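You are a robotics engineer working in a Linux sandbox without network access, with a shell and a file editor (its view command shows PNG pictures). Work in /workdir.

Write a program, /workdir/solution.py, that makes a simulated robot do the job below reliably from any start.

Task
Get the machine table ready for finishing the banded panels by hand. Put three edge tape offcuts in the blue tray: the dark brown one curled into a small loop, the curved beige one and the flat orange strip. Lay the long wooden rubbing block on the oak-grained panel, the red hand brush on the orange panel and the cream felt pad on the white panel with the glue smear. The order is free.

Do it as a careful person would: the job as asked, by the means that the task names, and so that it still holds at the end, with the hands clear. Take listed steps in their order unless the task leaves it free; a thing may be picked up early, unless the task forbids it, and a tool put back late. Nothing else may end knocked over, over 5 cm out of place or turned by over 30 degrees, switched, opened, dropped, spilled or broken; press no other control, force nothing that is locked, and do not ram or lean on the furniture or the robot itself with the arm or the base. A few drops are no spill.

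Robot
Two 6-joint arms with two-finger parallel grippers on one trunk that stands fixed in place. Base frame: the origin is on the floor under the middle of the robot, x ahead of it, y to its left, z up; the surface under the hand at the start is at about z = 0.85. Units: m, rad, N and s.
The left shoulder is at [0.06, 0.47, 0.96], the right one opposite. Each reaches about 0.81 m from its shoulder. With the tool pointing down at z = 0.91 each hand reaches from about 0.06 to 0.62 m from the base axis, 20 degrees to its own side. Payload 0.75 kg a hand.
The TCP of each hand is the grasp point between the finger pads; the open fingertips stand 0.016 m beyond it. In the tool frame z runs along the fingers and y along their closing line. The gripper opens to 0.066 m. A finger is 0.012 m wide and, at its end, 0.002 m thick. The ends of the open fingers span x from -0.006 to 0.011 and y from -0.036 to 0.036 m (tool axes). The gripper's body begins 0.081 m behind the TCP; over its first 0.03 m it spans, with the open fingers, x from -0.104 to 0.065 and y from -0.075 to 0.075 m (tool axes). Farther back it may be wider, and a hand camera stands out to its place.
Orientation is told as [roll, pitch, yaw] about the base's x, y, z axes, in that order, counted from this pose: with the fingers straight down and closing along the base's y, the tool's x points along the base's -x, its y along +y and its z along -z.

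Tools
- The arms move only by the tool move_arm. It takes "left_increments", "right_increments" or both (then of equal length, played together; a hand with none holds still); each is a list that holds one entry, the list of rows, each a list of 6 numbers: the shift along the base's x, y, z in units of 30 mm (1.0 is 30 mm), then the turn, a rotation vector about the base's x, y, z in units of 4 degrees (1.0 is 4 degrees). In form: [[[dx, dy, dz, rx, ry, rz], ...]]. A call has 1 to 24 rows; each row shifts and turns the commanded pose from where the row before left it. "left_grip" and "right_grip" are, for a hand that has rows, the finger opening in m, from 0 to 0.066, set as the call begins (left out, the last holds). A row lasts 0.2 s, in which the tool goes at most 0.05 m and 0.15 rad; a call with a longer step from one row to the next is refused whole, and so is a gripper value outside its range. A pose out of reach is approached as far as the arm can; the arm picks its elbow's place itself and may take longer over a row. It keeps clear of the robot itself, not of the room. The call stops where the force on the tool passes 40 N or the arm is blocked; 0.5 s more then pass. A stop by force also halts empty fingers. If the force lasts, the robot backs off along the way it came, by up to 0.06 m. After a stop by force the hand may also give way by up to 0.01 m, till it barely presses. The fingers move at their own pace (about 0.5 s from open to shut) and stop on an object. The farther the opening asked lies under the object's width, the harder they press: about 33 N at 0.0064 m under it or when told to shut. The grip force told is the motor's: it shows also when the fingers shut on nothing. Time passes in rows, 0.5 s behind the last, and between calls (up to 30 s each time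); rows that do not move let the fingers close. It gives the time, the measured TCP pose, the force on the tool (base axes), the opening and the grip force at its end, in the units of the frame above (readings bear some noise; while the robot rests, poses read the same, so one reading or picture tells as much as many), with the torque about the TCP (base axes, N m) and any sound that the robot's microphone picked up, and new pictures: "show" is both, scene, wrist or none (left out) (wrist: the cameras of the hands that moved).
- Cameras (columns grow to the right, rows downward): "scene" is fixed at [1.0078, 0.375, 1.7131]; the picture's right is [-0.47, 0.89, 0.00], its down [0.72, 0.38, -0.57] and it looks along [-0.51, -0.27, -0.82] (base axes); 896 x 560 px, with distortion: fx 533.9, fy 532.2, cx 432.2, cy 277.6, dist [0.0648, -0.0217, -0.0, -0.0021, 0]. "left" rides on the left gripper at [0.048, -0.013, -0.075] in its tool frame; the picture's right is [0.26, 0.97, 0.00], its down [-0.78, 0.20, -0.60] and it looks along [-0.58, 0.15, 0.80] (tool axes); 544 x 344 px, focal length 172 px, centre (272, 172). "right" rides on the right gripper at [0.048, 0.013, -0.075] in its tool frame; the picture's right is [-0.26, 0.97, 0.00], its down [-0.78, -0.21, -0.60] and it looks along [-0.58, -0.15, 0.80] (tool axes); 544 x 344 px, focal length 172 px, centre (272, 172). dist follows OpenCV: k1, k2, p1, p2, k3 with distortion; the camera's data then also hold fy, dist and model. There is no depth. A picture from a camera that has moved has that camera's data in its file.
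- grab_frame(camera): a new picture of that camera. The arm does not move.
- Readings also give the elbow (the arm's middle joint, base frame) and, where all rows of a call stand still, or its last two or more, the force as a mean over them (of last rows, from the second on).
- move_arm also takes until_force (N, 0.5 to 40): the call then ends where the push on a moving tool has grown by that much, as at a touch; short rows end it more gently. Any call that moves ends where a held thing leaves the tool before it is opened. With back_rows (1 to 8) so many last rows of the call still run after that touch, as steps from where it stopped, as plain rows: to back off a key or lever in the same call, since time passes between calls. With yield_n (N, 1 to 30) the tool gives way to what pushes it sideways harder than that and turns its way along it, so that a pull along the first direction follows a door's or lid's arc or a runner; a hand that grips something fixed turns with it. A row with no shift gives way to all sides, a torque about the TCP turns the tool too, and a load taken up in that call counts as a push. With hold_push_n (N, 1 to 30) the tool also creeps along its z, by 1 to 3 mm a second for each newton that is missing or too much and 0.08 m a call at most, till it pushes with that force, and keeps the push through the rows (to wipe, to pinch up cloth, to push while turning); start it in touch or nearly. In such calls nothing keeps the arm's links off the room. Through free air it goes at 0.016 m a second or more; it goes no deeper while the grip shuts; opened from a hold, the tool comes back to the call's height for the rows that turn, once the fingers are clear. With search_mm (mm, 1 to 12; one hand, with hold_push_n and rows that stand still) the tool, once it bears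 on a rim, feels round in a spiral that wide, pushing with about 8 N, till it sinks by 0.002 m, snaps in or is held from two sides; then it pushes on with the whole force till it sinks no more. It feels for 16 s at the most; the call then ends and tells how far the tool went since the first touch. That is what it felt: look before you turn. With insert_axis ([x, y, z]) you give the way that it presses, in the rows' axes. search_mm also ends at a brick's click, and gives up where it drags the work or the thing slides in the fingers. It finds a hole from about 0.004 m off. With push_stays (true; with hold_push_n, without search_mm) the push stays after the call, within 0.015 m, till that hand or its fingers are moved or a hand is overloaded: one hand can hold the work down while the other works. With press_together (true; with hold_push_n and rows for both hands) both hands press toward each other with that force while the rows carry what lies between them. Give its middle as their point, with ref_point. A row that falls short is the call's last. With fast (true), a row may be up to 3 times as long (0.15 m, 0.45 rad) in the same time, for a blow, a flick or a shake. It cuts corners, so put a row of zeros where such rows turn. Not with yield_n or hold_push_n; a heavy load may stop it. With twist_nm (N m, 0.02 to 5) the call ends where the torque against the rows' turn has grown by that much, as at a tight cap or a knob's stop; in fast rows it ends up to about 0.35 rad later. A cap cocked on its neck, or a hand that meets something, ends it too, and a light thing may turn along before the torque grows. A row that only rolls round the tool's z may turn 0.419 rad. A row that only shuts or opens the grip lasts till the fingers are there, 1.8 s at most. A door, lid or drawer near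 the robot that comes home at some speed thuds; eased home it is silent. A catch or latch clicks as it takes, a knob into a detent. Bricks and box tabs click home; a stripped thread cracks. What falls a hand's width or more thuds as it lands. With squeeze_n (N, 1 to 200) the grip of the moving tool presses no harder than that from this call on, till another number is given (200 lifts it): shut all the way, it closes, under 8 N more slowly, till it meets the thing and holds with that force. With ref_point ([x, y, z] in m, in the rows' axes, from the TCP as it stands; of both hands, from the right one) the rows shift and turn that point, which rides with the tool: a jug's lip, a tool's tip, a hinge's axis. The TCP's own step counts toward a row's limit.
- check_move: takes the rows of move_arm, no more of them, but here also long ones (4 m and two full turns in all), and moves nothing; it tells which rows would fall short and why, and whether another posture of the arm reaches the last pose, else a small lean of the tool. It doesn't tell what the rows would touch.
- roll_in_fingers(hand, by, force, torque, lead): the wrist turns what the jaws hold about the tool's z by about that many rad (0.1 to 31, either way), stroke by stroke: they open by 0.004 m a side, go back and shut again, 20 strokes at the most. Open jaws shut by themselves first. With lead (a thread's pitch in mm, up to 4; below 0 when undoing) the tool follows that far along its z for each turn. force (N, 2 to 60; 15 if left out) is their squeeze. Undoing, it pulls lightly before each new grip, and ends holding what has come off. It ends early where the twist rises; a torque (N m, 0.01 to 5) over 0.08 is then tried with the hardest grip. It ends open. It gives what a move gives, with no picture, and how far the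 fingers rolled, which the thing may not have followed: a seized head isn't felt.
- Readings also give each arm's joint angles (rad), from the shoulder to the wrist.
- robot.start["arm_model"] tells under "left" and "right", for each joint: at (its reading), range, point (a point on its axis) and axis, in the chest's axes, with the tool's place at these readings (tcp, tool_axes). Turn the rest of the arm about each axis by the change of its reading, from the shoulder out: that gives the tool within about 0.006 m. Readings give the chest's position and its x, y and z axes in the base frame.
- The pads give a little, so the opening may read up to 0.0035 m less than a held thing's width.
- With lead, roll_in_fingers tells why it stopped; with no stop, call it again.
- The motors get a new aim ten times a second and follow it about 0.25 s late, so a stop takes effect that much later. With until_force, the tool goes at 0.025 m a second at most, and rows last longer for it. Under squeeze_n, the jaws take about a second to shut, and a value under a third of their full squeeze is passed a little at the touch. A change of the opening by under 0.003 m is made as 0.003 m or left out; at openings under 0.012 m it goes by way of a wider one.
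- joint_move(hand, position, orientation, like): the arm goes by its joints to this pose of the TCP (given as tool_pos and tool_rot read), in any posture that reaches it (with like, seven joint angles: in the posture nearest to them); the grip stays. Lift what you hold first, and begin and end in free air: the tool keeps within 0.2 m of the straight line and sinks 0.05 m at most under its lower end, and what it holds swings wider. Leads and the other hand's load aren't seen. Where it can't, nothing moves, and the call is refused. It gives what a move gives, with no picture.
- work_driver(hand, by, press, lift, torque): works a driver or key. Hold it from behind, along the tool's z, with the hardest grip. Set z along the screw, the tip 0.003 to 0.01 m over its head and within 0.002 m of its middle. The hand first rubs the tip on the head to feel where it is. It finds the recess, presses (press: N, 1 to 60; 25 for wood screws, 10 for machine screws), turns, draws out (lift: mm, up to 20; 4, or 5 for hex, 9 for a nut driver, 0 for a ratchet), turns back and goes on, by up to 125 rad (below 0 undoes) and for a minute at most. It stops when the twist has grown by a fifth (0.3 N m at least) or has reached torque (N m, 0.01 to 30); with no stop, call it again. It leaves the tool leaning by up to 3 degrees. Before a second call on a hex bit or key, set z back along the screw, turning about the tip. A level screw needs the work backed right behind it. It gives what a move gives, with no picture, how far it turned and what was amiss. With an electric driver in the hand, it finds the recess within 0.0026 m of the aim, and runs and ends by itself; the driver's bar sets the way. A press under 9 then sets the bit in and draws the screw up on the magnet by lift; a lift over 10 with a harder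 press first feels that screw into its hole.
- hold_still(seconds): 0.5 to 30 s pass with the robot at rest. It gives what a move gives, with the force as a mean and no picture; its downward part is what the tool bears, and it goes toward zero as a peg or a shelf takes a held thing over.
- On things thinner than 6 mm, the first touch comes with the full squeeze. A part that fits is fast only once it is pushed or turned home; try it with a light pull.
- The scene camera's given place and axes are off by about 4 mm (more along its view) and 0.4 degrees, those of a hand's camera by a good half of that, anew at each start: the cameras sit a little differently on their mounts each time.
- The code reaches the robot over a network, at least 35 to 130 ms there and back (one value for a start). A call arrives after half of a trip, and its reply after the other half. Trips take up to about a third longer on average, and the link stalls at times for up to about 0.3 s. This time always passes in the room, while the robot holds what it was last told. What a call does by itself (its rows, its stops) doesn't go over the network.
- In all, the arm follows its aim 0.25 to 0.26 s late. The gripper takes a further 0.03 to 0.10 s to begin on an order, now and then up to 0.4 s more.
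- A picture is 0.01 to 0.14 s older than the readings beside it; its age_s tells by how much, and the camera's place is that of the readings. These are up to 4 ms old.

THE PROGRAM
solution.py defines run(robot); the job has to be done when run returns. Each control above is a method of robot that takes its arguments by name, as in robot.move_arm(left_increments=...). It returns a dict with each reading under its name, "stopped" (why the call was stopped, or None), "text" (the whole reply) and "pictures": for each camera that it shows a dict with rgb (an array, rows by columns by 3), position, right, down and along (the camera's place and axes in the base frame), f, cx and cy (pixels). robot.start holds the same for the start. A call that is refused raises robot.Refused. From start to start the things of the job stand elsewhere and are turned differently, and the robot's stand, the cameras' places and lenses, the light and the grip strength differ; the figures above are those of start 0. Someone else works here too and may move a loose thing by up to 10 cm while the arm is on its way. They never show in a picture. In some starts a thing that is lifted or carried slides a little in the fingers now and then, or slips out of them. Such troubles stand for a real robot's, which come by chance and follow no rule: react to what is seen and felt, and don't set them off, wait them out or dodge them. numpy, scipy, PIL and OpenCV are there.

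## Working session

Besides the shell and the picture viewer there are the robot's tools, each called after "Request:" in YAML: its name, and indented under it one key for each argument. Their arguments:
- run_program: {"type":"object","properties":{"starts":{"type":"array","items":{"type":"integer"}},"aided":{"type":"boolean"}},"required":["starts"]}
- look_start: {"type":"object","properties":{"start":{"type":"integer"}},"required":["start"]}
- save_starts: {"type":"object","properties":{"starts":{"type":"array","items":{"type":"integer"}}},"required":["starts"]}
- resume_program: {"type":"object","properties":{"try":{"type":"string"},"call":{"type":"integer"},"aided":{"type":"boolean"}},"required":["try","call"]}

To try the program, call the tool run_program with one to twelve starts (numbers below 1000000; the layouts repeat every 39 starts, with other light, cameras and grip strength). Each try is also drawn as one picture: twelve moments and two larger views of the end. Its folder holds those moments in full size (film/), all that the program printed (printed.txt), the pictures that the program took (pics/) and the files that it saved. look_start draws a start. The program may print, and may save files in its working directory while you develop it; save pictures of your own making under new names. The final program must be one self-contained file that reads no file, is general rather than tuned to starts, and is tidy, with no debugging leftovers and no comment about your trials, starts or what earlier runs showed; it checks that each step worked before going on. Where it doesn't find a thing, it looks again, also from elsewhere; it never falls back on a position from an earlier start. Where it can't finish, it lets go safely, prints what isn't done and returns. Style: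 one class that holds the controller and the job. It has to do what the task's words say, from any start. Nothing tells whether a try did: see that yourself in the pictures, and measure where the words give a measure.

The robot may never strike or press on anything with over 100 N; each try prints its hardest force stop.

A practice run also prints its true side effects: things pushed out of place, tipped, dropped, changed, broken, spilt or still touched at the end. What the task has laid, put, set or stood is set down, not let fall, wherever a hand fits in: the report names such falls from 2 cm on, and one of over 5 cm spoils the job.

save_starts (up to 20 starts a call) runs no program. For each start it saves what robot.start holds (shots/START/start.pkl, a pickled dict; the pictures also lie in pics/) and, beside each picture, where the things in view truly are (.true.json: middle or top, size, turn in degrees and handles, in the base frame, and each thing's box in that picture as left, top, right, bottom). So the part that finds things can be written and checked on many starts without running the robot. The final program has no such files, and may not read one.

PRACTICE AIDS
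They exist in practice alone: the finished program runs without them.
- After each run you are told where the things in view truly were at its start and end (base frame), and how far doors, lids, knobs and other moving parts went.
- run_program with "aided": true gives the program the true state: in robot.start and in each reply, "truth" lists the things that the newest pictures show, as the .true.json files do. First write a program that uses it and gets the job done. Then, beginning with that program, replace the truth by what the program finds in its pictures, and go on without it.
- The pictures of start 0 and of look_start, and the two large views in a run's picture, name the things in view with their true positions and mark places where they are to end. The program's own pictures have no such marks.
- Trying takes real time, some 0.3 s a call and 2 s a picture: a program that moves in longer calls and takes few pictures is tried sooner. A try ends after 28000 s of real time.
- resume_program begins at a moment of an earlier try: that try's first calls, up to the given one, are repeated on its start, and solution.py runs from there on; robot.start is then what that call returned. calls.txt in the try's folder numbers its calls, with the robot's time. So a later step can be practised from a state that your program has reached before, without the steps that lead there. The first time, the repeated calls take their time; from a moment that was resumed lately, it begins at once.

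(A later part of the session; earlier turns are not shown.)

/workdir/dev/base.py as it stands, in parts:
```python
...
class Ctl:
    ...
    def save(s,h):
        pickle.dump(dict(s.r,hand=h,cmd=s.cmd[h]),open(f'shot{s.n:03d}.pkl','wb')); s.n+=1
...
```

Request:
run_program:
  starts: [236,237,238,239,240,241,242,243,244,245,246,247]

```text
start 236: the program ran to its end; ended at 395 s after 241 calls; force stops 0; side effects: none; picture: runs/043_start236/film.png
truly, at the start (base frame, m): curled dark offcut middle [0.362, 0.15, 0.859], turned 120.0 degrees; blue offcut tray middle [0.511, 0.01, 0.872], turned 90.0 degrees; curled tape offcut middle [0.408, -0.011, 0.861], turned 102.0 degrees; wooden rubbing block middle [0.363, -0.165, 0.866], turned -21.0 degrees; oak drawer panel middle [0.681, -0.09, 0.859], turned 90.0 degrees; hand brush middle [0.437, 0.361, 0.889], turned -105.0 degrees; orange shelf panel middle [0.784, 0.226, 0.859], turned 65.0 degrees; hard felt pad middle [0.272, -0.029, 0.862], turned 89.0 degrees; white door panel middle [0.534, -0.351, 0.859], turned 180.0 degrees; tape offcut middle [0.499, -0.143, 0.85], turned -173.0 degrees; tape offcut middle [0.472, 0.023, 0.854], turned 90.0 degrees; tape offcut middle [0.497, 0.011, 0.854], turned 90.0 degrees; tape offcut middle [0.524, 0.019, 0.854], turned 90.0 degrees; tool drawer middle [0.362, -0.197, 0.677], slid to 0.0 (shut 0.0, open 0.34); part label middle [0.681, -0.09, 0.868], turned 90.0 degrees; spares drawer middle [0.362, 0.263, 0.677], slid to 0.0 (shut 0.0, open 0.34)
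truly, at the end (base frame, m): curled dark offcut middle [0.515, 0.003, 0.875], turned 135.0 degrees; blue offcut tray middle [0.513, 0.006, 0.872], turned 91.0 degrees; curled tape offcut middle [0.51, 0.031, 0.866], turned 107.0 degrees; wooden rubbing block middle [0.681, -0.13, 0.884], turned 45.0 degrees; oak drawer panel middle [0.681, -0.09, 0.859], turned 90.0 degrees; hand brush middle [0.8, 0.178, 0.907], turned 155.0 degrees; orange shelf panel middle [0.784, 0.226, 0.859], turned 65.0 degrees; hard felt pad middle [0.535, -0.351, 0.88], turned 37.0 degrees; white door panel middle [0.534, -0.351, 0.859], turned 180.0 degrees; tape offcut middle [0.525, 0.014, 0.855], turned -116.0 degrees; glue pot lid middle [0.62, 0.54, 0.976], turned to -0.0 degrees (shut 0.0, open 105.0); pressure roller middle [0.63, 0.408, 0.884], turned to 0.0 degrees (shut 0.0, open 360.0); spares drawer middle [0.362, 0.263, 0.677], slid to 0.0 (shut 0.0, open 0.34); glue roller middle [0.686, 0.422, 0.884], turned to 0.0 degrees (shut 0.0, open 360.0); tool drawer middle [0.362, -0.197, 0.677], slid to 0.0 (shut 0.0, open 0.34)
truly, parts that move: tool drawer slides from 0 (shut) to 340 (open) mm: 0 at the start, 0 to 0 on the way, 0 at the end; spares drawer slides from 0 (shut) to 340 (open) mm: 0 at the start, 0 to 0 on the way, 0 at the end; glue pot lid turns from 0 (shut) to 105 (open) degrees: -0 at the start, -0 to -0 on the way, -0 at the end; pressure roller turns from 0 (shut) to 360 (open) degrees: 0 at the start, 0 to 0 on the way, 0 at the end; glue roller turns from 0 (shut) to 360 (open) degrees: 0 at the start, 0 to 0 on the way, 0 at the end
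Trying again: the curve is not where it was seen.
Trying again: the loop did not get down to its place.
Done: all six things are seen in their places.

start 237: the program ran to its end; ended at 378 s after 222 calls; force stops 0; side effects: none; picture: runs/043_start237/film.png
truly, at the start (base frame, m): curled dark offcut middle [0.318, 0.31, 0.859], turned -149.0 degrees; blue offcut tray middle [0.42, 0.073, 0.872], turned 90.0 degrees; curled tape offcut middle [0.277, 0.139, 0.861], turned 8.0 degrees; wooden rubbing block middle [0.344, -0.145, 0.866], turned -10.0 degrees; oak drawer panel middle [0.59, -0.027, 0.859], turned 90.0 degrees; hand brush middle [0.43, 0.272, 0.889], turned 90.0 degrees; orange shelf panel middle [0.629, 0.292, 0.859], turned -3.0 degrees; hard felt pad middle [0.263, -0.014, 0.862], turned 10.0 degrees; white door panel middle [0.43, -0.277, 0.859], turned 0.0 degrees; tape offcut middle [0.446, -0.06, 0.85], turned -87.0 degrees; tape offcut middle [0.381, 0.086, 0.854], turned 90.0 degrees; tape offcut middle [0.406, 0.074, 0.854], turned 90.0 degrees; tape offcut middle [0.433, 0.082, 0.854], turned 90.0 degrees; part label middle [0.59, -0.027, 0.868], turned 90.0 degrees; tool drawer middle [0.362, -0.097, 0.677], slid to 0.0 (shut 0.0, open 0.34)
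truly, at the end (base frame, m): curled dark offcut middle [0.395, 0.095, 0.865], turned -98.0 degrees; blue offcut tray middle [0.42, 0.073, 0.872], turned 90.0 degrees; curled tape offcut middle [0.461, 0.089, 0.866], turned 78.0 degrees; wooden rubbing block middle [0.588, -0.068, 0.884], turned 53.0 degrees; oak drawer panel middle [0.59, -0.027, 0.859], turned 90.0 degrees; hand brush middle [0.638, 0.29, 0.907], turned 162.0 degrees; orange shelf panel middle [0.629, 0.292, 0.859], turned -3.0 degrees; hard felt pad middle [0.427, -0.276, 0.88], turned 7.0 degrees; white door panel middle [0.43, -0.277, 0.859], turned 0.0 degrees; tape offcut middle [0.431, 0.066, 0.855], turned 0.0 degrees; tape offcut middle [0.381, 0.086, 0.854], turned 90.0 degrees; pressure roller middle [0.63, 0.508, 0.884], turned to 0.0 degrees (shut 0.0, open 360.0); spares drawer middle [0.362, 0.363, 0.677], slid to 0.0 (shut 0.0, open 0.34); tape offcut middle [0.406, 0.074, 0.854], turned 90.0 degrees; tape offcut middle [0.433, 0.082, 0.854], turned 90.0 degrees; glue pot lid middle [0.62, 0.64, 0.976], turned to -0.0 degrees (shut 0.0, open 105.0)
truly, parts that move: tool drawer slides from 0 (shut) to 340 (open) mm: 0 at the start, 0 to 0 on the way, 0 at the end; pressure roller turns from 0 (shut) to 360 (open) degrees: 0 at the start, 0 to 0 on the way, 0 at the end; spares drawer slides from 0 (shut) to 340 (open) mm: 0 at the start, 0 to 0 on the way, 0 at the end; glue pot lid turns from 0 (shut) to 105 (open) degrees: -0 at the start, -0 to -0 on the way, -0 at the end; glue roller turns from 0 (shut) to 360 (open) degrees: 0 at the start, 0 to 0 on the way, 0 at the end
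Trying again: the block has moved.
Trying again: stopped in row 8 (right hand): the held thing left the tool; the commanded pose is now the measured one.
Done: all six things are seen in their places.

start 238: the program ran to its end; ended at 352 s after 204 calls; force stops 0; side effects: none; picture: runs/043_start238/film.png
truly, at the start (base frame, m): curled dark offcut middle [0.309, 0.182, 0.859], turned 153.0 degrees; blue offcut tray middle [0.466, 0.01, 0.872], turned 90.0 degrees; curled tape offcut middle [0.329, 0.038, 0.861], turned -162.0 degrees; wooden rubbing block middle [0.426, -0.21, 0.866], turned 0.0 degrees; oak drawer panel middle [0.636, -0.09, 0.859], turned 90.0 degrees; hand brush middle [0.371, 0.321, 0.889], turned -25.0 degrees; orange shelf panel middle [0.688, 0.227, 0.859], turned 173.0 degrees; hard felt pad middle [0.261, -0.17, 0.862], turned 21.0 degrees; white door panel middle [0.476, -0.34, 0.859], turned 0.0 degrees; tape offcut middle [0.517, -0.143, 0.85], turned 70.0 degrees; tape offcut middle [0.427, 0.023, 0.854], turned 90.0 degrees; tape offcut middle [0.452, 0.011, 0.854], turned 90.0 degrees; tape offcut middle [0.479, 0.019, 0.854], turned 90.0 degrees; part label middle [0.636, -0.09, 0.868], turned 90.0 degrees; tool drawer middle [0.362, -0.197, 0.677], slid to 0.0 (shut 0.0, open 0.34); shelf label middle [0.614, 0.277, 0.868], turned 173.0 degrees
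truly, at the end (base frame, m): curled dark offcut middle [0.49, 0.035, 0.864], turned 95.0 degrees; blue offcut tray middle [0.466, 0.01, 0.872], turned 90.0 degrees; curled tape offcut middle [0.431, 0.002, 0.866], turned -104.0 degrees; wooden rubbing block middle [0.637, -0.112, 0.884], turned 52.0 degrees; oak drawer panel middle [0.636, -0.09, 0.859], turned 90.0 degrees; hand brush middle [0.687, 0.234, 0.907], turned 180.0 degrees; orange shelf panel middle [0.688, 0.227, 0.859], turned 173.0 degrees; hard felt pad middle [0.477, -0.34, 0.88], turned -8.0 degrees; white door panel middle [0.476, -0.34, 0.859], turned 0.0 degrees; tape offcut middle [0.468, 0.026, 0.855], turned 86.0 degrees; glue pot lid middle [0.62, 0.54, 0.976], turned to -0.0 degrees (shut 0.0, open 105.0); pressure roller middle [0.63, 0.408, 0.884], turned to 0.0 degrees (shut 0.0, open 360.0); shelf label middle [0.614, 0.277, 0.868], turned 173.0 degrees; spares drawer middle [0.362, 0.263, 0.677], slid to 0.0 (shut 0.0, open 0.34); glue roller middle [0.686, 0.422, 0.884], turned to 0.0 degrees (shut 0.0, open 360.0); ring spanner middle [0.433, 0.773, 0.854], turned -155.0 degrees
truly, parts that move: tool drawer slides from 0 (shut) to 340 (open) mm: 0 at the start, 0 to 0 on the way, 0 at the end; glue pot lid turns from 0 (shut) to 105 (open) degrees: -0 at the start, -0 to -0 on the way, -0 at the end; pressure roller turns from 0 (shut) to 360 (open) degrees: 0 at the start, 0 to 0 on the way, 0 at the end; spares drawer slides from 0 (shut) to 340 (open) mm: 0 at the start, 0 to 0 on the way, 0 at the end; glue roller turns from 0 (shut) to 360 (open) degrees: 0 at the start, 0 to 0 on the way, 0 at the end
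Trying again: the pad has moved.
Done: all six things are seen in their places.

start 239: the program ran to its end; ended at 323 s after 186 calls; force stops 0; side effects: none; picture: runs/043_start239/film.png
truly, at the start (base frame, m): curled dark offcut middle [0.434, 0.148, 0.859], turned -175.0 degrees; blue offcut tray middle [0.51, -0.09, 0.872], turned 90.0 degrees; curled tape offcut middle [0.279, -0.016, 0.861], turned -22.0 degrees; wooden rubbing block middle [0.511, -0.292, 0.866], turned 171.0 degrees; oak drawer panel middle [0.68, -0.19, 0.859], turned 90.0 degrees; hand brush middle [0.411, 0.233, 0.889], turned 3.0 degrees; orange shelf panel middle [0.733, 0.149, 0.859], turned -174.0 degrees; hard felt pad middle [0.309, -0.286, 0.862], turned 96.0 degrees; white door panel middle [0.547, -0.478, 0.859], turned 9.0 degrees; tape offcut middle [0.55, -0.211, 0.85], turned -167.0 degrees; tape offcut middle [0.471, -0.077, 0.854], turned 90.0 degrees; tape offcut middle [0.496, -0.089, 0.854], turned 90.0 degrees; tape offcut middle [0.523, -0.081, 0.854], turned 90.0 degrees; tool drawer middle [0.362, -0.297, 0.677], slid to 0.0 (shut 0.0, open 0.34); part label middle [0.68, -0.19, 0.868], turned 90.0 degrees; spares drawer middle [0.362, 0.163, 0.677], slid to 0.0 (shut 0.0, open 0.34)
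truly, at the end (base frame, m): curled dark offcut middle [0.493, -0.081, 0.865], turned 119.0 degrees; blue offcut tray middle [0.51, -0.09, 0.872], turned 90.0 degrees; curled tape offcut middle [0.547, -0.104, 0.866], turned 78.0 degrees; wooden rubbing block middle [0.679, -0.199, 0.884], turned -127.0 degrees; oak drawer panel middle [0.68, -0.19, 0.859], turned 90.0 degrees; hand brush middle [0.626, 0.172, 0.907], turned -39.0 degrees; orange shelf panel middle [0.733, 0.149, 0.859], turned -174.0 degrees; hard felt pad middle [0.547, -0.477, 0.88], turned 47.0 degrees; white door panel middle [0.547, -0.478, 0.859], turned 9.0 degrees; tape offcut middle [0.527, -0.094, 0.855], turned 3.0 degrees; glue pot lid middle [0.62, 0.44, 0.976], turned to -0.0 degrees (shut 0.0, open 105.0); ring spanner middle [0.433, 0.673, 0.854], turned -155.0 degrees; pressure roller middle [0.63, 0.308, 0.884], turned to 0.0 degrees (shut 0.0, open 360.0); tool drawer middle [0.362, -0.297, 0.677], slid to 0.0 (shut 0.0, open 0.34); tape offcut middle [0.471, -0.077, 0.854], turned 90.0 degrees; tape offcut middle [0.496, -0.089, 0.854], turned 90.0 degrees
truly, parts that move: tool drawer slides from 0 (shut) to 340 (open) mm: 0 at the start, 0 to 0 on the way, 0 at the end; spares drawer slides from 0 (shut) to 340 (open) mm: 0 at the start, 0 to 0 on the way, 0 at the end; glue pot lid turns from 0 (shut) to 105 (open) degrees: -0 at the start, -0 to -0 on the way, -0 at the end; pressure roller turns from 0 (shut) to 360 (open) degrees: 0 at the start, 0 to 0 on the way, 0 at the end; glue roller turns from 0 (shut) to 360 (open) degrees: 0 at the start, 0 to 0 on the way, 0 at the end
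Done: all six things are seen in their places.

start 240: the program ran to its end; ended at 334 s after 204 calls; force stops 0; side effects: none; picture: runs/043_start240/film.png
truly, at the start (base frame, m): curled dark offcut middle [0.267, 0.095, 0.859], turned -119.0 degrees; blue offcut tray middle [0.49, -0.04, 0.872], turned 90.0 degrees; curled tape offcut middle [0.348, -0.035, 0.861], turned -151.0 degrees; wooden rubbing block middle [0.427, -0.247, 0.866], turned -164.0 degrees; oak drawer panel middle [0.66, -0.14, 0.859], turned 90.0 degrees; hand brush middle [0.422, 0.277, 0.889], turned -84.0 degrees; orange shelf panel middle [0.74, 0.159, 0.859], turned 156.0 degrees; hard felt pad middle [0.347, -0.161, 0.862], turned 3.0 degrees; white door panel middle [0.532, -0.409, 0.859], turned -168.0 degrees; tape offcut middle [0.541, -0.156, 0.85], turned 177.0 degrees; tape offcut middle [0.451, -0.027, 0.854], turned 90.0 degrees; tape offcut middle [0.476, -0.039, 0.854], turned 90.0 degrees; tape offcut middle [0.503, -0.031, 0.854], turned 90.0 degrees; part label middle [0.66, -0.14, 0.868], turned 90.0 degrees; tool drawer middle [0.362, -0.247, 0.677], slid to 0.0 (shut 0.0, open 0.34); spares drawer middle [0.362, 0.213, 0.677], slid to 0.0 (shut 0.0, open 0.34)
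truly, at the end (base frame, m): curled dark offcut middle [0.504, -0.007, 0.864], turned -104.0 degrees; blue offcut tray middle [0.488, -0.028, 0.872], turned 93.0 degrees; curled tape offcut middle [0.457, -0.049, 0.866], turned -111.0 degrees; wooden rubbing block middle [0.661, -0.17, 0.884], turned -128.0 degrees; oak drawer panel middle [0.66, -0.14, 0.859], turned 90.0 degrees; hand brush middle [0.729, 0.16, 0.907], turned 155.0 degrees; orange shelf panel middle [0.74, 0.159, 0.859], turned 156.0 degrees; hard felt pad middle [0.532, -0.409, 0.88], turned -40.0 degrees; white door panel middle [0.532, -0.409, 0.859], turned -168.0 degrees; tape offcut middle [0.505, -0.056, 0.855], turned -177.0 degrees; glue pot lid middle [0.62, 0.49, 0.976], turned to -0.0 degrees (shut 0.0, open 105.0); pressure roller middle [0.63, 0.358, 0.884], turned to 0.0 degrees (shut 0.0, open 360.0); ring spanner middle [0.433, 0.723, 0.854], turned -155.0 degrees; glue roller middle [0.686, 0.372, 0.884], turned to 0.0 degrees (shut 0.0, open 360.0); tool drawer middle [0.362, -0.247, 0.677], slid to 0.0 (shut 0.0, open 0.34); spares drawer middle [0.362, 0.213, 0.677], slid to 0.0 (shut 0.0, open 0.34)
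truly, parts that move: tool drawer slides from 0 (shut) to 340 (open) mm: 0 at the start, 0 to 0 on the way, 0 at the end; spares drawer slides from 0 (shut) to 340 (open) mm: 0 at the start, 0 to 0 on the way, 0 at the end; glue pot lid turns from 0 (shut) to 105 (open) degrees: -0 at the start, -0 to -0 on the way, -0 at the end; pressure roller turns from 0 (shut) to 360 (open) degrees: 0 at the start, 0 to 0 on the way, 0 at the end; glue roller turns from 0 (shut) to 360 (open) degrees: 0 at the start, 0 to 0 on the way, 0 at the end
Trying again: the pad has moved.
Done: all six things are seen in their places.

start 241: the program ran to its end; ended at 301 s after 183 calls; force stops 0; side effects: none; picture: runs/043_start241/film.png
truly, at the start (base frame, m): curled dark offcut middle [0.366, 0.27, 0.859], turned -86.0 degrees; blue offcut tray middle [0.408, 0.099, 0.872], turned -90.0 degrees; curled tape offcut middle [0.266, 0.124, 0.861], turned -154.0 degrees; wooden rubbing block middle [0.38, -0.187, 0.866], turned 0.0 degrees; oak drawer panel middle [0.59, -0.067, 0.859], turned 90.0 degrees; hand brush middle [0.447, 0.343, 0.889], turned -93.0 degrees; orange shelf panel middle [0.673, 0.221, 0.859], turned -21.0 degrees; hard felt pad middle [0.364, -0.126, 0.862], turned -179.0 degrees; white door panel middle [0.46, -0.312, 0.859], turned 175.0 degrees; tape offcut middle [0.447, -0.096, 0.85], turned 159.0 degrees; tape offcut middle [0.395, 0.09, 0.854], turned -90.0 degrees; tape offcut middle [0.422, 0.098, 0.854], turned -90.0 degrees; tape offcut middle [0.447, 0.086, 0.854], turned -90.0 degrees; part label middle [0.59, -0.067, 0.868], turned 90.0 degrees; tool drawer middle [0.362, -0.147, 0.677], slid to 0.0 (shut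 0.0, open 0.34)
truly, at the end (base frame, m): curled dark offcut middle [0.425, 0.125, 0.864], turned -123.0 degrees; blue offcut tray middle [0.408, 0.099, 0.872], turned -90.0 degrees; curled tape offcut middle [0.367, 0.103, 0.865], turned -97.0 degrees; wooden rubbing block middle [0.576, -0.097, 0.884], turned -113.0 degrees; oak drawer panel middle [0.59, -0.067, 0.859], turned 90.0 degrees; hand brush middle [0.681, 0.218, 0.907], turned 167.0 degrees; orange shelf panel middle [0.673, 0.221, 0.859], turned -21.0 degrees; hard felt pad middle [0.459, -0.312, 0.88], turned 153.0 degrees; white door panel middle [0.46, -0.312, 0.859], turned 175.0 degrees; tape offcut middle [0.426, 0.096, 0.855], turned -180.0 degrees; pressure roller middle [0.63, 0.458, 0.884], turned to 0.0 degrees (shut 0.0, open 360.0); glue pot lid middle [0.62, 0.59, 0.976], turned to -0.0 degrees (shut 0.0, open 105.0); tape offcut middle [0.395, 0.09, 0.854], turned -90.0 degrees; tape offcut middle [0.422, 0.098, 0.854], turned -90.0 degrees; tape offcut middle [0.447, 0.086, 0.854], turned -90.0 degrees; spares drawer middle [0.362, 0.313, 0.677], slid to 0.0 (shut 0.0, open 0.34)
truly, parts that move: tool drawer slides from 0 (shut) to 340 (open) mm: 0 at the start, 0 to 0 on the way, 0 at the end; glue pot lid turns from 0 (shut) to 105 (open) degrees: -0 at the start, -0 to -0 on the way, -0 at the end; pressure roller turns from 0 (shut) to 360 (open) degrees: 0 at the start, 0 to 0 on the way, 0 at the end; spares drawer slides from 0 (shut) to 340 (open) mm: 0 at the start, 0 to 0 on the way, 0 at the end; glue roller turns from 0 (shut) to 360 (open) degrees: 0 at the start, 0 to 0 on the way, 0 at the end
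Done: all six things are seen in their places.

start 242: the program ran to its end; ended at 389 s after 228 calls; force stops 0; side effects: none; picture: runs/043_start242/film.png
truly, at the start (base frame, m): curled dark offcut middle [0.278, 0.157, 0.859], turned 113.0 degrees; blue offcut tray middle [0.471, 0.01, 0.872], turned 90.0 degrees; curled tape offcut middle [0.276, 0.058, 0.861], turned 4.0 degrees; wooden rubbing block middle [0.399, -0.178, 0.866], turned 6.0 degrees; oak drawer panel middle [0.641, -0.09, 0.859], turned 90.0 degrees; hand brush middle [0.375, 0.328, 0.889], turned 2.0 degrees; orange shelf panel middle [0.714, 0.268, 0.859], turned -155.0 degrees; hard felt pad middle [0.357, -0.06, 0.862], turned -77.0 degrees; white door panel middle [0.465, -0.347, 0.859], turned -6.0 degrees; tape offcut middle [0.475, -0.111, 0.85], turned -164.0 degrees; tape offcut middle [0.432, 0.023, 0.854], turned 90.0 degrees; tape offcut middle [0.457, 0.011, 0.854], turned 90.0 degrees; tape offcut middle [0.484, 0.019, 0.854], turned 90.0 degrees; tool drawer middle [0.362, -0.197, 0.677], slid to 0.0 (shut 0.0, open 0.34); spares drawer middle [0.362, 0.263, 0.677], slid to 0.0 (shut 0.0, open 0.34); part label middle [0.641, -0.09, 0.868], turned 90.0 degrees
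truly, at the end (base frame, m): curled dark offcut middle [0.49, -0.005, 0.864], turned 108.0 degrees; blue offcut tray middle [0.471, 0.01, 0.872], turned 90.0 degrees; curled tape offcut middle [0.435, 0.02, 0.866], turned -102.0 degrees; wooden rubbing block middle [0.642, -0.11, 0.884], turned 52.0 degrees; oak drawer panel middle [0.641, -0.09, 0.859], turned 90.0 degrees; hand brush middle [0.694, 0.27, 0.907], turned -178.0 degrees; orange shelf panel middle [0.714, 0.268, 0.859], turned -155.0 degrees; hard felt pad middle [0.464, -0.347, 0.88], turned -51.0 degrees; white door panel middle [0.465, -0.347, 0.859], turned -6.0 degrees; tape offcut middle [0.469, 0.026, 0.855], turned 93.0 degrees; glue pot lid middle [0.62, 0.54, 0.976], turned to -0.0 degrees (shut 0.0, open 105.0); pressure roller middle [0.63, 0.408, 0.884], turned to 0.0 degrees (shut 0.0, open 360.0); shelf label middle [0.625, 0.27, 0.868], turned -155.0 degrees; spares drawer middle [0.362, 0.263, 0.677], slid to 0.0 (shut 0.0, open 0.34); glue roller middle [0.686, 0.422, 0.884], turned to 0.0 degrees (shut 0.0, open 360.0); tool drawer middle [0.362, -0.197, 0.677], slid to 0.0 (shut 0.0, open 0.34)
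truly, parts that move: tool drawer slides from 0 (shut) to 340 (open) mm: 0 at the start, 0 to 0 on the way, 0 at the end; spares drawer slides from 0 (shut) to 340 (open) mm: 0 at the start, 0 to 0 on the way, 0 at the end; glue pot lid turns from 0 (shut) to 105 (open) degrees: -0 at the start, -0 to -0 on the way, -0 at the end; pressure roller turns from 0 (shut) to 360 (open) degrees: 0 at the start, 0 to 0 on the way, 0 at the end; glue roller turns from 0 (shut) to 360 (open) degrees: 0 at the start, 0 to 0 on the way, 0 at the end; emergency stop button slides from 0 (shut) to 8 (open) mm: 0 at the start, 0 to 0 on the way, 0 at the end
Trying again: the strip has shifted in the fingers.
Trying again: the curve has moved.
Done: all six things are seen in their places.

start 243: the program ran to its end; ended at 323 s after 183 calls; force stops 0; side effects: none; picture: runs/043_start243/film.png
truly, at the start (base frame, m): curled dark offcut middle [0.349, 0.104, 0.859], turned 137.0 degrees; blue offcut tray middle [0.484, -0.06, 0.872], turned -97.0 degrees; curled tape offcut middle [0.325, -0.088, 0.861], turned -18.0 degrees; wooden rubbing block middle [0.503, -0.297, 0.866], turned 165.0 degrees; oak drawer panel middle [0.702, -0.19, 0.859], turned 90.0 degrees; hand brush middle [0.513, 0.229, 0.889], turned 109.0 degrees; orange shelf panel middle [0.751, 0.134, 0.859], turned 66.0 degrees; hard felt pad middle [0.301, -0.205, 0.862], turned -171.0 degrees; white door panel middle [0.538, -0.451, 0.859], turned 172.0 degrees; tape offcut middle [0.418, -0.202, 0.85], turned -89.0 degrees; tape offcut middle [0.47, -0.067, 0.854], turned -97.0 degrees; tape offcut middle [0.498, -0.063, 0.854], turned -97.0 degrees; tape offcut middle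 [0.521, -0.078, 0.854], turned -97.0 degrees; spares drawer middle [0.362, 0.163, 0.677], slid to 0.0 (shut 0.0, open 0.34)
truly, at the end (base frame, m): curled dark offcut middle [0.494, -0.029, 0.864], turned 126.0 degrees; blue offcut tray middle [0.484, -0.06, 0.872], turned -97.0 degrees; curled tape offcut middle [0.442, -0.065, 0.865], turned -105.0 degrees; wooden rubbing block middle [0.702, -0.209, 0.884], turned -135.0 degrees; oak drawer panel middle [0.702, -0.19, 0.859], turned 90.0 degrees; hand brush middle [0.792, 0.124, 0.907], turned 155.0 degrees; orange shelf panel middle [0.751, 0.134, 0.859], turned 66.0 degrees; hard felt pad middle [0.537, -0.452, 0.88], turned 150.0 degrees; white door panel middle [0.538, -0.451, 0.859], turned 172.0 degrees; tape offcut middle [0.501, -0.08, 0.855], turned -7.0 degrees; glue pot lid middle [0.62, 0.44, 0.976], turned to -0.0 degrees (shut 0.0, open 105.0); ring spanner middle [0.433, 0.673, 0.854], turned -155.0 degrees; pressure roller middle [0.63, 0.308, 0.884], turned to 0.0 degrees (shut 0.0, open 360.0); tool drawer middle [0.362, -0.297, 0.677], slid to 0.0 (shut 0.0, open 0.34); main switch middle [0.223, 0.5, 0.655], turned to 60.0 degrees (shut 0.0, open 60.0); tape offcut middle [0.47, -0.067, 0.854], turned -97.0 degrees
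truly, parts that move: spares drawer slides from 0 (shut) to 340 (open) mm: 0 at the start, 0 to 0 on the way, 0 at the end; glue pot lid turns from 0 (shut) to 105 (open) degrees: -0 at the start, -0 to -0 on the way, -0 at the end; pressure roller turns from 0 (shut) to 360 (open) degrees: 0 at the start, 0 to 0 on the way, 0 at the end; tool drawer slides from 0 (shut) to 340 (open) mm: 0 at the start, 0 to 0 on the way, 0 at the end; glue roller turns from 0 (shut) to 360 (open) degrees: 0 at the start, 0 to 0 on the way, 0 at the end; main switch turns from 0 (shut) to 60 (open) degrees: 60 at the start, 60 to 60 on the way, 60 at the end; wing screw turns from 0 (shut) to 180 (open) degrees: 0 at the start, 0 to 0 on the way, 0 at the end
Done: all six things are seen in their places.

start 244: the program ran to its end; ended at 347 s after 200 calls; force stops 0; side effects: none; picture: runs/043_start244/film.png
truly, at the start (base frame, m): curled dark offcut middle [0.323, 0.101, 0.859], turned 34.0 degrees; blue offcut tray middle [0.482, -0.094, 0.872], turned -170.0 degrees; curled tape offcut middle [0.328, -0.018, 0.861], turned -55.0 degrees; wooden rubbing block middle [0.376, -0.251, 0.866], turned -162.0 degrees; oak drawer panel middle [0.677, -0.14, 0.859], turned 90.0 degrees; hand brush middle [0.438, 0.239, 0.889], turned 163.0 degrees; orange shelf panel middle [0.677, 0.16, 0.859], turned 90.0 degrees; hard felt pad middle [0.292, -0.132, 0.862], turned 160.0 degrees; white door panel middle [0.592, -0.405, 0.859], turned -8.0 degrees; tape offcut middle [0.493, -0.213, 0.85], turned -102.0 degrees; tape offcut middle [0.476, -0.135, 0.854], turned -170.0 degrees; tape offcut middle [0.483, -0.108, 0.854], turned -170.0 degrees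; tape offcut middle [0.471, -0.083, 0.854], turned -170.0 degrees; part label middle [0.677, -0.14, 0.868], turned 90.0 degrees; tool drawer middle [0.362, -0.247, 0.677], slid to 0.0 (shut 0.0, open 0.34); spares drawer middle [0.362, 0.213, 0.677], slid to 0.0 (shut 0.0, open 0.34)
truly, at the end (base frame, m): curled dark offcut middle [0.51, -0.109, 0.865], turned 30.0 degrees; blue offcut tray middle [0.482, -0.094, 0.872], turned -170.0 degrees; curled tape offcut middle [0.458, -0.067, 0.866], turned 176.0 degrees; wooden rubbing block middle [0.677, -0.181, 0.884], turned -135.0 degrees; oak drawer panel middle [0.677, -0.14, 0.859], turned 90.0 degrees; hand brush middle [0.687, 0.159, 0.907], turned 128.0 degrees; orange shelf panel middle [0.677, 0.16, 0.859], turned 90.0 degrees; hard felt pad middle [0.579, -0.406, 0.88], turned 157.0 degrees; white door panel middle [0.59, -0.408, 0.859], turned -8.0 degrees; tape offcut middle [0.488, -0.094, 0.855], turned -178.0 degrees; glue pot lid middle [0.62, 0.49, 0.976], turned to -0.0 degrees (shut 0.0, open 105.0); pressure roller middle [0.63, 0.358, 0.884], turned to 0.0 degrees (shut 0.0, open 360.0); tape offcut middle [0.476, -0.135, 0.854], turned -170.0 degrees; tape offcut middle [0.483, -0.111, 0.854], turned -169.0 degrees; ring spanner middle [0.433, 0.723, 0.854], turned -155.0 degrees; tape offcut middle [0.471, -0.083, 0.854], turned -170.0 degrees
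truly, parts that move: tool drawer slides from 0 (shut) to 340 (open) mm: 0 at the start, 0 to 0 on the way, 0 at the end; spares drawer slides from 0 (shut) to 340 (open) mm: 0 at the start, 0 to 0 on the way, 0 at the end; glue pot lid turns from 0 (shut) to 105 (open) degrees: -0 at the start, -0 to -0 on the way, -0 at the end; pressure roller turns from 0 (shut) to 360 (open) degrees: 0 at the start, 0 to 0 on the way, 0 at the end; glue roller turns from 0 (shut) to 360 (open) degrees: 0 at the start, 0 to 0 on the way, 0 at the end; emergency stop button slides from 0 (shut) to 8 (open) mm: 0 at the start, 0 to 0 on the way, 0 at the end
Trying again: the loop has moved.
Done: all six things are seen in their places.

start 245: the program ran to its end; ended at 314 s after 191 calls; force stops 0; side effects: none; picture: runs/043_start245/film.png
truly, at the start (base frame, m): curled dark offcut middle [0.376, 0.275, 0.859], turned 125.0 degrees; blue offcut tray middle [0.467, 0.028, 0.872], turned 93.0 degrees; curled tape offcut middle [0.323, 0.042, 0.861], turned 161.0 degrees; wooden rubbing block middle [0.363, -0.224, 0.866], turned 163.0 degrees; oak drawer panel middle [0.637, -0.09, 0.859], turned 90.0 degrees; hand brush middle [0.475, 0.383, 0.889], turned -86.0 degrees; orange shelf panel middle [0.687, 0.243, 0.859], turned -117.0 degrees; hard felt pad middle [0.303, -0.121, 0.862], turned 127.0 degrees; white door panel middle [0.374, -0.363, 0.859], turned -2.0 degrees; tape offcut middle [0.492, -0.157, 0.85], turned -158.0 degrees; tape offcut middle [0.427, 0.039, 0.854], turned 93.0 degrees; tape offcut middle [0.453, 0.028, 0.854], turned 93.0 degrees; tape offcut middle [0.479, 0.038, 0.854], turned 93.0 degrees; shelf label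 middle [0.615, 0.19, 0.868], turned -117.0 degrees; part label middle [0.637, -0.09, 0.868], turned 90.0 degrees; tool drawer middle [0.362, -0.197, 0.677], slid to 0.0 (shut 0.0, open 0.34)
truly, at the end (base frame, m): curled dark offcut middle [0.449, 0.027, 0.865], turned 112.0 degrees; blue offcut tray middle [0.467, 0.028, 0.872], turned 93.0 degrees; curled tape offcut middle [0.502, 0.046, 0.866], turned 88.0 degrees; wooden rubbing block middle [0.635, -0.112, 0.884], turned 52.0 degrees; oak drawer panel middle [0.637, -0.09, 0.859], turned 90.0 degrees; hand brush middle [0.709, 0.259, 0.907], turned -155.0 degrees; orange shelf panel middle [0.687, 0.243, 0.859], turned -117.0 degrees; hard felt pad middle [0.374, -0.363, 0.88], turned 134.0 degrees; white door panel middle [0.374, -0.363, 0.859], turned -2.0 degrees; tape offcut middle [0.467, 0.049, 0.855], turned -93.0 degrees; glue pot lid middle [0.62, 0.54, 0.976], turned to -0.0 degrees (shut 0.0, open 105.0); pressure roller middle [0.63, 0.408, 0.884], turned to 0.0 degrees (shut 0.0, open 360.0); spares drawer middle [0.362, 0.263, 0.677], slid to 0.0 (shut 0.0, open 0.34); shelf label middle [0.615, 0.19, 0.868], turned -117.0 degrees; glue roller middle [0.686, 0.422, 0.884], turned to 0.0 degrees (shut 0.0, open 360.0); tape offcut middle [0.427, 0.039, 0.854], turned 93.0 degrees
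truly, parts that move: tool drawer slides from 0 (shut) to 340 (open) mm: 0 at the start, 0 to 0 on the way, 0 at the end; glue pot lid turns from 0 (shut) to 105 (open) degrees: -0 at the start, -0 to -0 on the way, -0 at the end; pressure roller turns from 0 (shut) to 360 (open) degrees: 0 at the start, 0 to 0 on the way, 0 at the end; spares drawer slides from 0 (shut) to 340 (open) mm: 0 at the start, 0 to 0 on the way, 0 at the end; glue roller turns from 0 (shut) to 360 (open) degrees: 0 at the start, 0 to 0 on the way, 0 at the end; emergency stop button slides from 0 (shut) to 8 (open) mm: 0 at the start, 0 to 0 on the way, 0 at the end
Done: all six things are seen in their places.

start 246: the program ran to its end; ended at 370 s after 206 calls; force stops 0; side effects: none; picture: runs/043_start246/film.png
truly, at the start (base frame, m): curled dark offcut middle [0.284, 0.165, 0.859], turned -21.0 degrees; blue offcut tray middle [0.453, 0.01, 0.872], turned 90.0 degrees; curled tape offcut middle [0.304, 0.002, 0.861], turned 16.0 degrees; wooden rubbing block middle [0.361, -0.195, 0.866], turned 10.0 degrees; oak drawer panel middle [0.623, -0.09, 0.859], turned 90.0 degrees; hand brush middle [0.4, 0.375, 0.889], turned -95.0 degrees; orange shelf panel middle [0.623, 0.21, 0.859], turned 90.0 degrees; hard felt pad middle [0.288, -0.094, 0.862], turned -173.0 degrees; white door panel middle [0.463, -0.34, 0.859], turned 0.0 degrees; tape offcut middle [0.497, -0.122, 0.85], turned 29.0 degrees; tape offcut middle [0.414, 0.023, 0.854], turned 90.0 degrees; tape offcut middle [0.439, 0.011, 0.854], turned 90.0 degrees; tape offcut middle [0.466, 0.019, 0.854], turned 90.0 degrees; part label middle [0.623, -0.09, 0.868], turned 90.0 degrees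; tool drawer middle [0.362, -0.197, 0.677], slid to 0.0 (shut 0.0, open 0.34); spares drawer middle [0.362, 0.263, 0.677], slid to 0.0 (shut 0.0, open 0.34)
truly, at the end (base frame, m): curled dark offcut middle [0.473, -0.009, 0.865], turned -64.0 degrees; blue offcut tray middle [0.453, 0.01, 0.872], turned 90.0 degrees; curled tape offcut middle [0.418, 0.022, 0.866], turned -104.0 degrees; wooden rubbing block middle [0.626, -0.125, 0.884], turned 53.0 degrees; oak drawer panel middle [0.623, -0.09, 0.859], turned 90.0 degrees; hand brush middle [0.62, 0.193, 0.907], turned 112.0 degrees; orange shelf panel middle [0.623, 0.21, 0.859], turned 90.0 degrees; hard felt pad middle [0.463, -0.337, 0.88], turned 151.0 degrees; white door panel middle [0.463, -0.34, 0.859], turned 0.0 degrees; tape offcut middle [0.469, -0.022, 0.855], turned 2.0 degrees; glue pot lid middle [0.62, 0.54, 0.976], turned to -0.0 degrees (shut 0.0, open 105.0); pressure roller middle [0.63, 0.408, 0.884], turned to 0.0 degrees (shut 0.0, open 360.0); spares drawer middle [0.362, 0.263, 0.677], slid to 0.0 (shut 0.0, open 0.34); glue roller middle [0.686, 0.422, 0.884], turned to 0.0 degrees (shut 0.0, open 360.0); shelf label middle [0.663, 0.29, 0.868], turned 90.0 degrees; tool drawer middle [0.362, -0.197, 0.677], slid to 0.0 (shut 0.0, open 0.34)
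truly, parts that move: tool drawer slides from 0 (shut) to 340 (open) mm: 0 at the start, 0 to 0 on the way, 0 at the end; spares drawer slides from 0 (shut) to 340 (open) mm: 0 at the start, 0 to 0 on the way, 0 at the end; glue pot lid turns from 0 (shut) to 105 (open) degrees: -0 at the start, -0 to -0 on the way, -0 at the end; pressure roller turns from 0 (shut) to 360 (open) degrees: 0 at the start, 0 to 0 on the way, 0 at the end; glue roller turns from 0 (shut) to 360 (open) degrees: 0 at the start, 0 to 0 on the way, 0 at the end
Trying again: the block has moved.
Done: all six things are seen in their places.

start 247: the program ran to its end; ended at 312 s after 198 calls; force stops 0; side effects: none; picture: runs/043_start247/film.png
truly, at the start (base frame, m): curled dark offcut middle [0.293, 0.331, 0.859], turned -1.0 degrees; blue offcut tray middle [0.497, 0.19, 0.872], turned 104.0 degrees; curled tape offcut middle [0.336, 0.213, 0.861], turned 113.0 degrees; wooden rubbing block middle [0.458, -0.01, 0.866], turned 0.0 degrees; oak drawer panel middle [0.668, 0.11, 0.859], turned 90.0 degrees; hand brush middle [0.406, 0.47, 0.889], turned -9.0 degrees; orange shelf panel middle [0.749, 0.418, 0.859], turned -79.0 degrees; hard felt pad middle [0.371, 0.07, 0.862], turned -101.0 degrees; white door panel middle [0.55, -0.157, 0.859], turned -5.0 degrees; tape offcut middle [0.499, 0.046, 0.85], turned -14.0 degrees; tape offcut middle [0.456, 0.193, 0.854], turned 104.0 degrees; tape offcut middle [0.483, 0.188, 0.854], turned 104.0 degrees; tape offcut middle [0.507, 0.202, 0.854], turned 104.0 degrees; tool drawer middle [0.362, 0.003, 0.677], slid to 0.0 (shut 0.0, open 0.34)
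truly, at the end (base frame, m): curled dark offcut middle [0.49, 0.169, 0.865], turned -31.0 degrees; blue offcut tray middle [0.497, 0.19, 0.872], turned 104.0 degrees; curled tape offcut middle [0.54, 0.208, 0.866], turned 90.0 degrees; wooden rubbing block middle [0.669, 0.14, 0.884], turned -53.0 degrees; oak drawer panel middle [0.668, 0.11, 0.859], turned 90.0 degrees; hand brush middle [0.696, 0.444, 0.907], turned -20.0 degrees; orange shelf panel middle [0.749, 0.418, 0.859], turned -79.0 degrees; hard felt pad middle [0.548, -0.158, 0.88], turned -133.0 degrees; white door panel middle [0.55, -0.157, 0.859], turned -5.0 degrees; tape offcut middle [0.508, 0.192, 0.855], turned 23.0 degrees; tape offcut middle [0.456, 0.193, 0.854], turned 104.0 degrees; tape offcut middle [0.483, 0.188, 0.854], turned 104.0 degrees; tape offcut middle [0.507, 0.202, 0.854], turned 104.0 degrees; spares drawer middle [0.362, 0.463, 0.677], slid to 0.0 (shut 0.0, open 0.34); pressure roller middle [0.63, 0.608, 0.884], turned to 0.0 degrees (shut 0.0, open 360.0)
truly, parts that move: tool drawer slides from 0 (shut) to 340 (open) mm: 0 at the start, 0 to 0 on the way, 0 at the end; spares drawer slides from 0 (shut) to 340 (open) mm: 0 at the start, 0 to 0 on the way, 0 at the end; pressure roller turns from 0 (shut) to 360 (open) degrees: 0 at the start, 0 to 0 on the way, 0 at the end; glue roller turns from 0 (shut) to 360 (open) degrees: 0 at the start, 0 to 0 on the way, 0 at the end; glue pot lid turns from 0 (shut) to 105 (open) degrees: -0 at the start, -0 to -0 on the way, -0 at the end
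Done: all six things are seen in their places.
```

```bash
cd /workdir/dev; cat > chk043.py <<'E'
import numpy as np
# start: tray, loop, curve, strip, oak, block, orange, brush, white, pad  (x, y, z or yaw as reported at the end)
R={236:[(.513,.006,91),(.515,.003,.875),(.51,.031,.866),(.525,.014,.855),(.681,-.09,90),(.681,-.13,.884),(.784,.226,65),(.8,.178,.907),(.534,-.351,180),(.535,-.351,.88)],
237:[(.42,.073,90),(.395,.095,.865),(.461,.089,.866),(.431,.066,.855),(.59,-.027,90),(.588,-.068,.884),(.629,.292,-3),(.638,.29,.907),(.43,-.277,0),(.427,-.276,.88)],
238:[(.466,.01,90),(.49,.035,.864),(.431,.002,.866),(.468,.026,.855),(.636,-.09,90),(.637,-.112,.884),(.688,.227,173),(.687,.234,.907),(.476,-.34,0),(.477,-.34,.88)],
239:[(.51,-.09,90),(.493,-.081,.865),(.547,-.104,.866),(.527,-.094,.855),(.68,-.19,90),(.679,-.199,.884),(.733,.149,-174),(.626,.172,.907),(.547,-.478,9),(.547,-.477,.88)],
240:[(.488,-.028,93),(.504,-.007,.864),(.457,-.049,.866),(.505,-.056,.855),(.66,-.14,90),(.661,-.17,.884),(.74,.159,156),(.729,.16,.907),(.532,-.409,-168),(.532,-.409,.88)],
241:[(.408,.099,-90),(.425,.125,.864),(.367,.103,.865),(.426,.096,.855),(.59,-.067,90),(.576,-.097,.884),(.673,.221,-21),(.681,.218,.907),(.46,-.312,175),(.459,-.312,.88)],
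242:[(.471,.01,90),(.49,-.005,.864),(.435,.02,.866),(.469,.026,.855),(.641,-.09,90),(.642,-.11,.884),(.714,.268,-155),(.694,.27,.907),(.465,-.347,-6),(.464,-.347,.88)],
243:[(.484,-.06,-97),(.494,-.029,.864),(.442,-.065,.865),(.501,-.08,.855),(.702,-.19,90),(.702,-.209,.884),(.751,.134,66),(.792,.124,.907),(.538,-.451,172),(.537,-.452,.88)],
244:[(.482,-.094,-170),(.51,-.109,.865),(.458,-.067,.866),(.488,-.094,.855),(.677,-.14,90),(.677,-.181,.884),(.677,.16,90),(.687,.159,.907),(.59,-.408,-8),(.579,-.406,.88)],
245:[(.467,.028,93),(.449,.027,.865),(.502,.046,.866),(.467,.049,.855),(.637,-.09,90),(.635,-.112,.884),(.687,.243,-117),(.709,.259,.907),(.374,-.363,-2),(.374,-.363,.88)],
246:[(.453,.01,90),(.473,-.009,.865),(.418,.022,.866),(.469,-.022,.855),(.623,-.09,90),(.626,-.125,.884),(.623,.21,90),(.62,.193,.907),(.463,-.34,0),(.463,-.337,.88)],
247:[(.497,.19,104),(.49,.169,.865),(.54,.208,.866),(.508,.192,.855),(.668,.11,90),(.669,.14,.884),(.749,.418,-79),(.696,.444,.907),(.55,-.157,-5),(.548,-.158,.88)]}
def ins(s,t,L,W):
    a=np.radians(s[2]);d=np.subtract(t[:2],s[:2]);u=d@[np.cos(a),np.sin(a)];v=d@[-np.sin(a),np.cos(a)]
    return round(1000*min(L/2-abs(u),W/2-abs(v)))
for k,r in R.items():
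    print(k,'mm inside: loop/curve/strip',[ins(r[0],t,.17,.12) for t in r[1:4]],'block',ins(r[4],r[5],.26,.14),'brush',ins(r[6],r[7],.3,.17),'pad',ins(r[8],r[9],.28,.16))
E
python chk043.py; cd /workdir; ls runs/043_start236/film; python - <<'E'
from PIL import Image, ImageDraw
import glob
S=range(236,248)
out=Image.new('RGB',(4*480,3*400))
for i,s in enumerate(S):
    f=sorted(glob.glob(f'runs/043_start{s}/film/*'))
    f=[x for x in f if x.endswith(('png','jpg'))]
    im=Image.open(f[11] if len(f)>11 else f[-1]).convert('RGB'); 
    w,h=im.size
    im=im.crop((int(w*.12),int(h*.12),int(w*.72),int(h*.92))).resize((480,400)); ImageDraw.Draw(im).text((5,5),str(s),fill='yellow')
    out.paste(im,(i%4*480,i//4*400))
out.save('view/end043.png')
E
```

```text
236 mm inside: loop/curve/strip [58, 57, 48] block 70 brush 50 pad 80
237 mm inside: loop/curve/strip [35, 19, 49] block 68 brush 83 pad 79
238 mm inside: loop/curve/strip [36, 25, 58] block 69 brush 78 pad 80
239 mm inside: loop/curve/strip [43, 23, 43] block 69 brush 46 pad 79
240 mm inside: loop/curve/strip [43, 28, 44] block 69 brush 81 pad 80
241 mm inside: loop/curve/strip [43, 19, 42] block 56 brush 85 pad 80
242 mm inside: loop/curve/strip [41, 24, 58] block 69 brush 75 pad 80
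243 mm inside: loop/curve/strip [53, 19, 41] block 70 brush 43 pad 79
244 mm inside: loop/curve/strip [40, 29, 59] block 70 brush 75 pad 80
245 mm inside: loop/curve/strip [42, 24, 59] block 68 brush 73 pad 80
246 mm inside: loop/curve/strip [40, 25, 44] block 67 brush 82 pad 77
247 mm inside: loop/curve/strip [48, 14, 49] block 69 brush 38 pad 79
00_0s.png
01_25s.png
02_51s.png
03_76s.png
04_100s.png
05_127s.png
06_164s.png
07_202s.png
08_245s.png
09_280s.png
10_334s.png
11_395s.png
```

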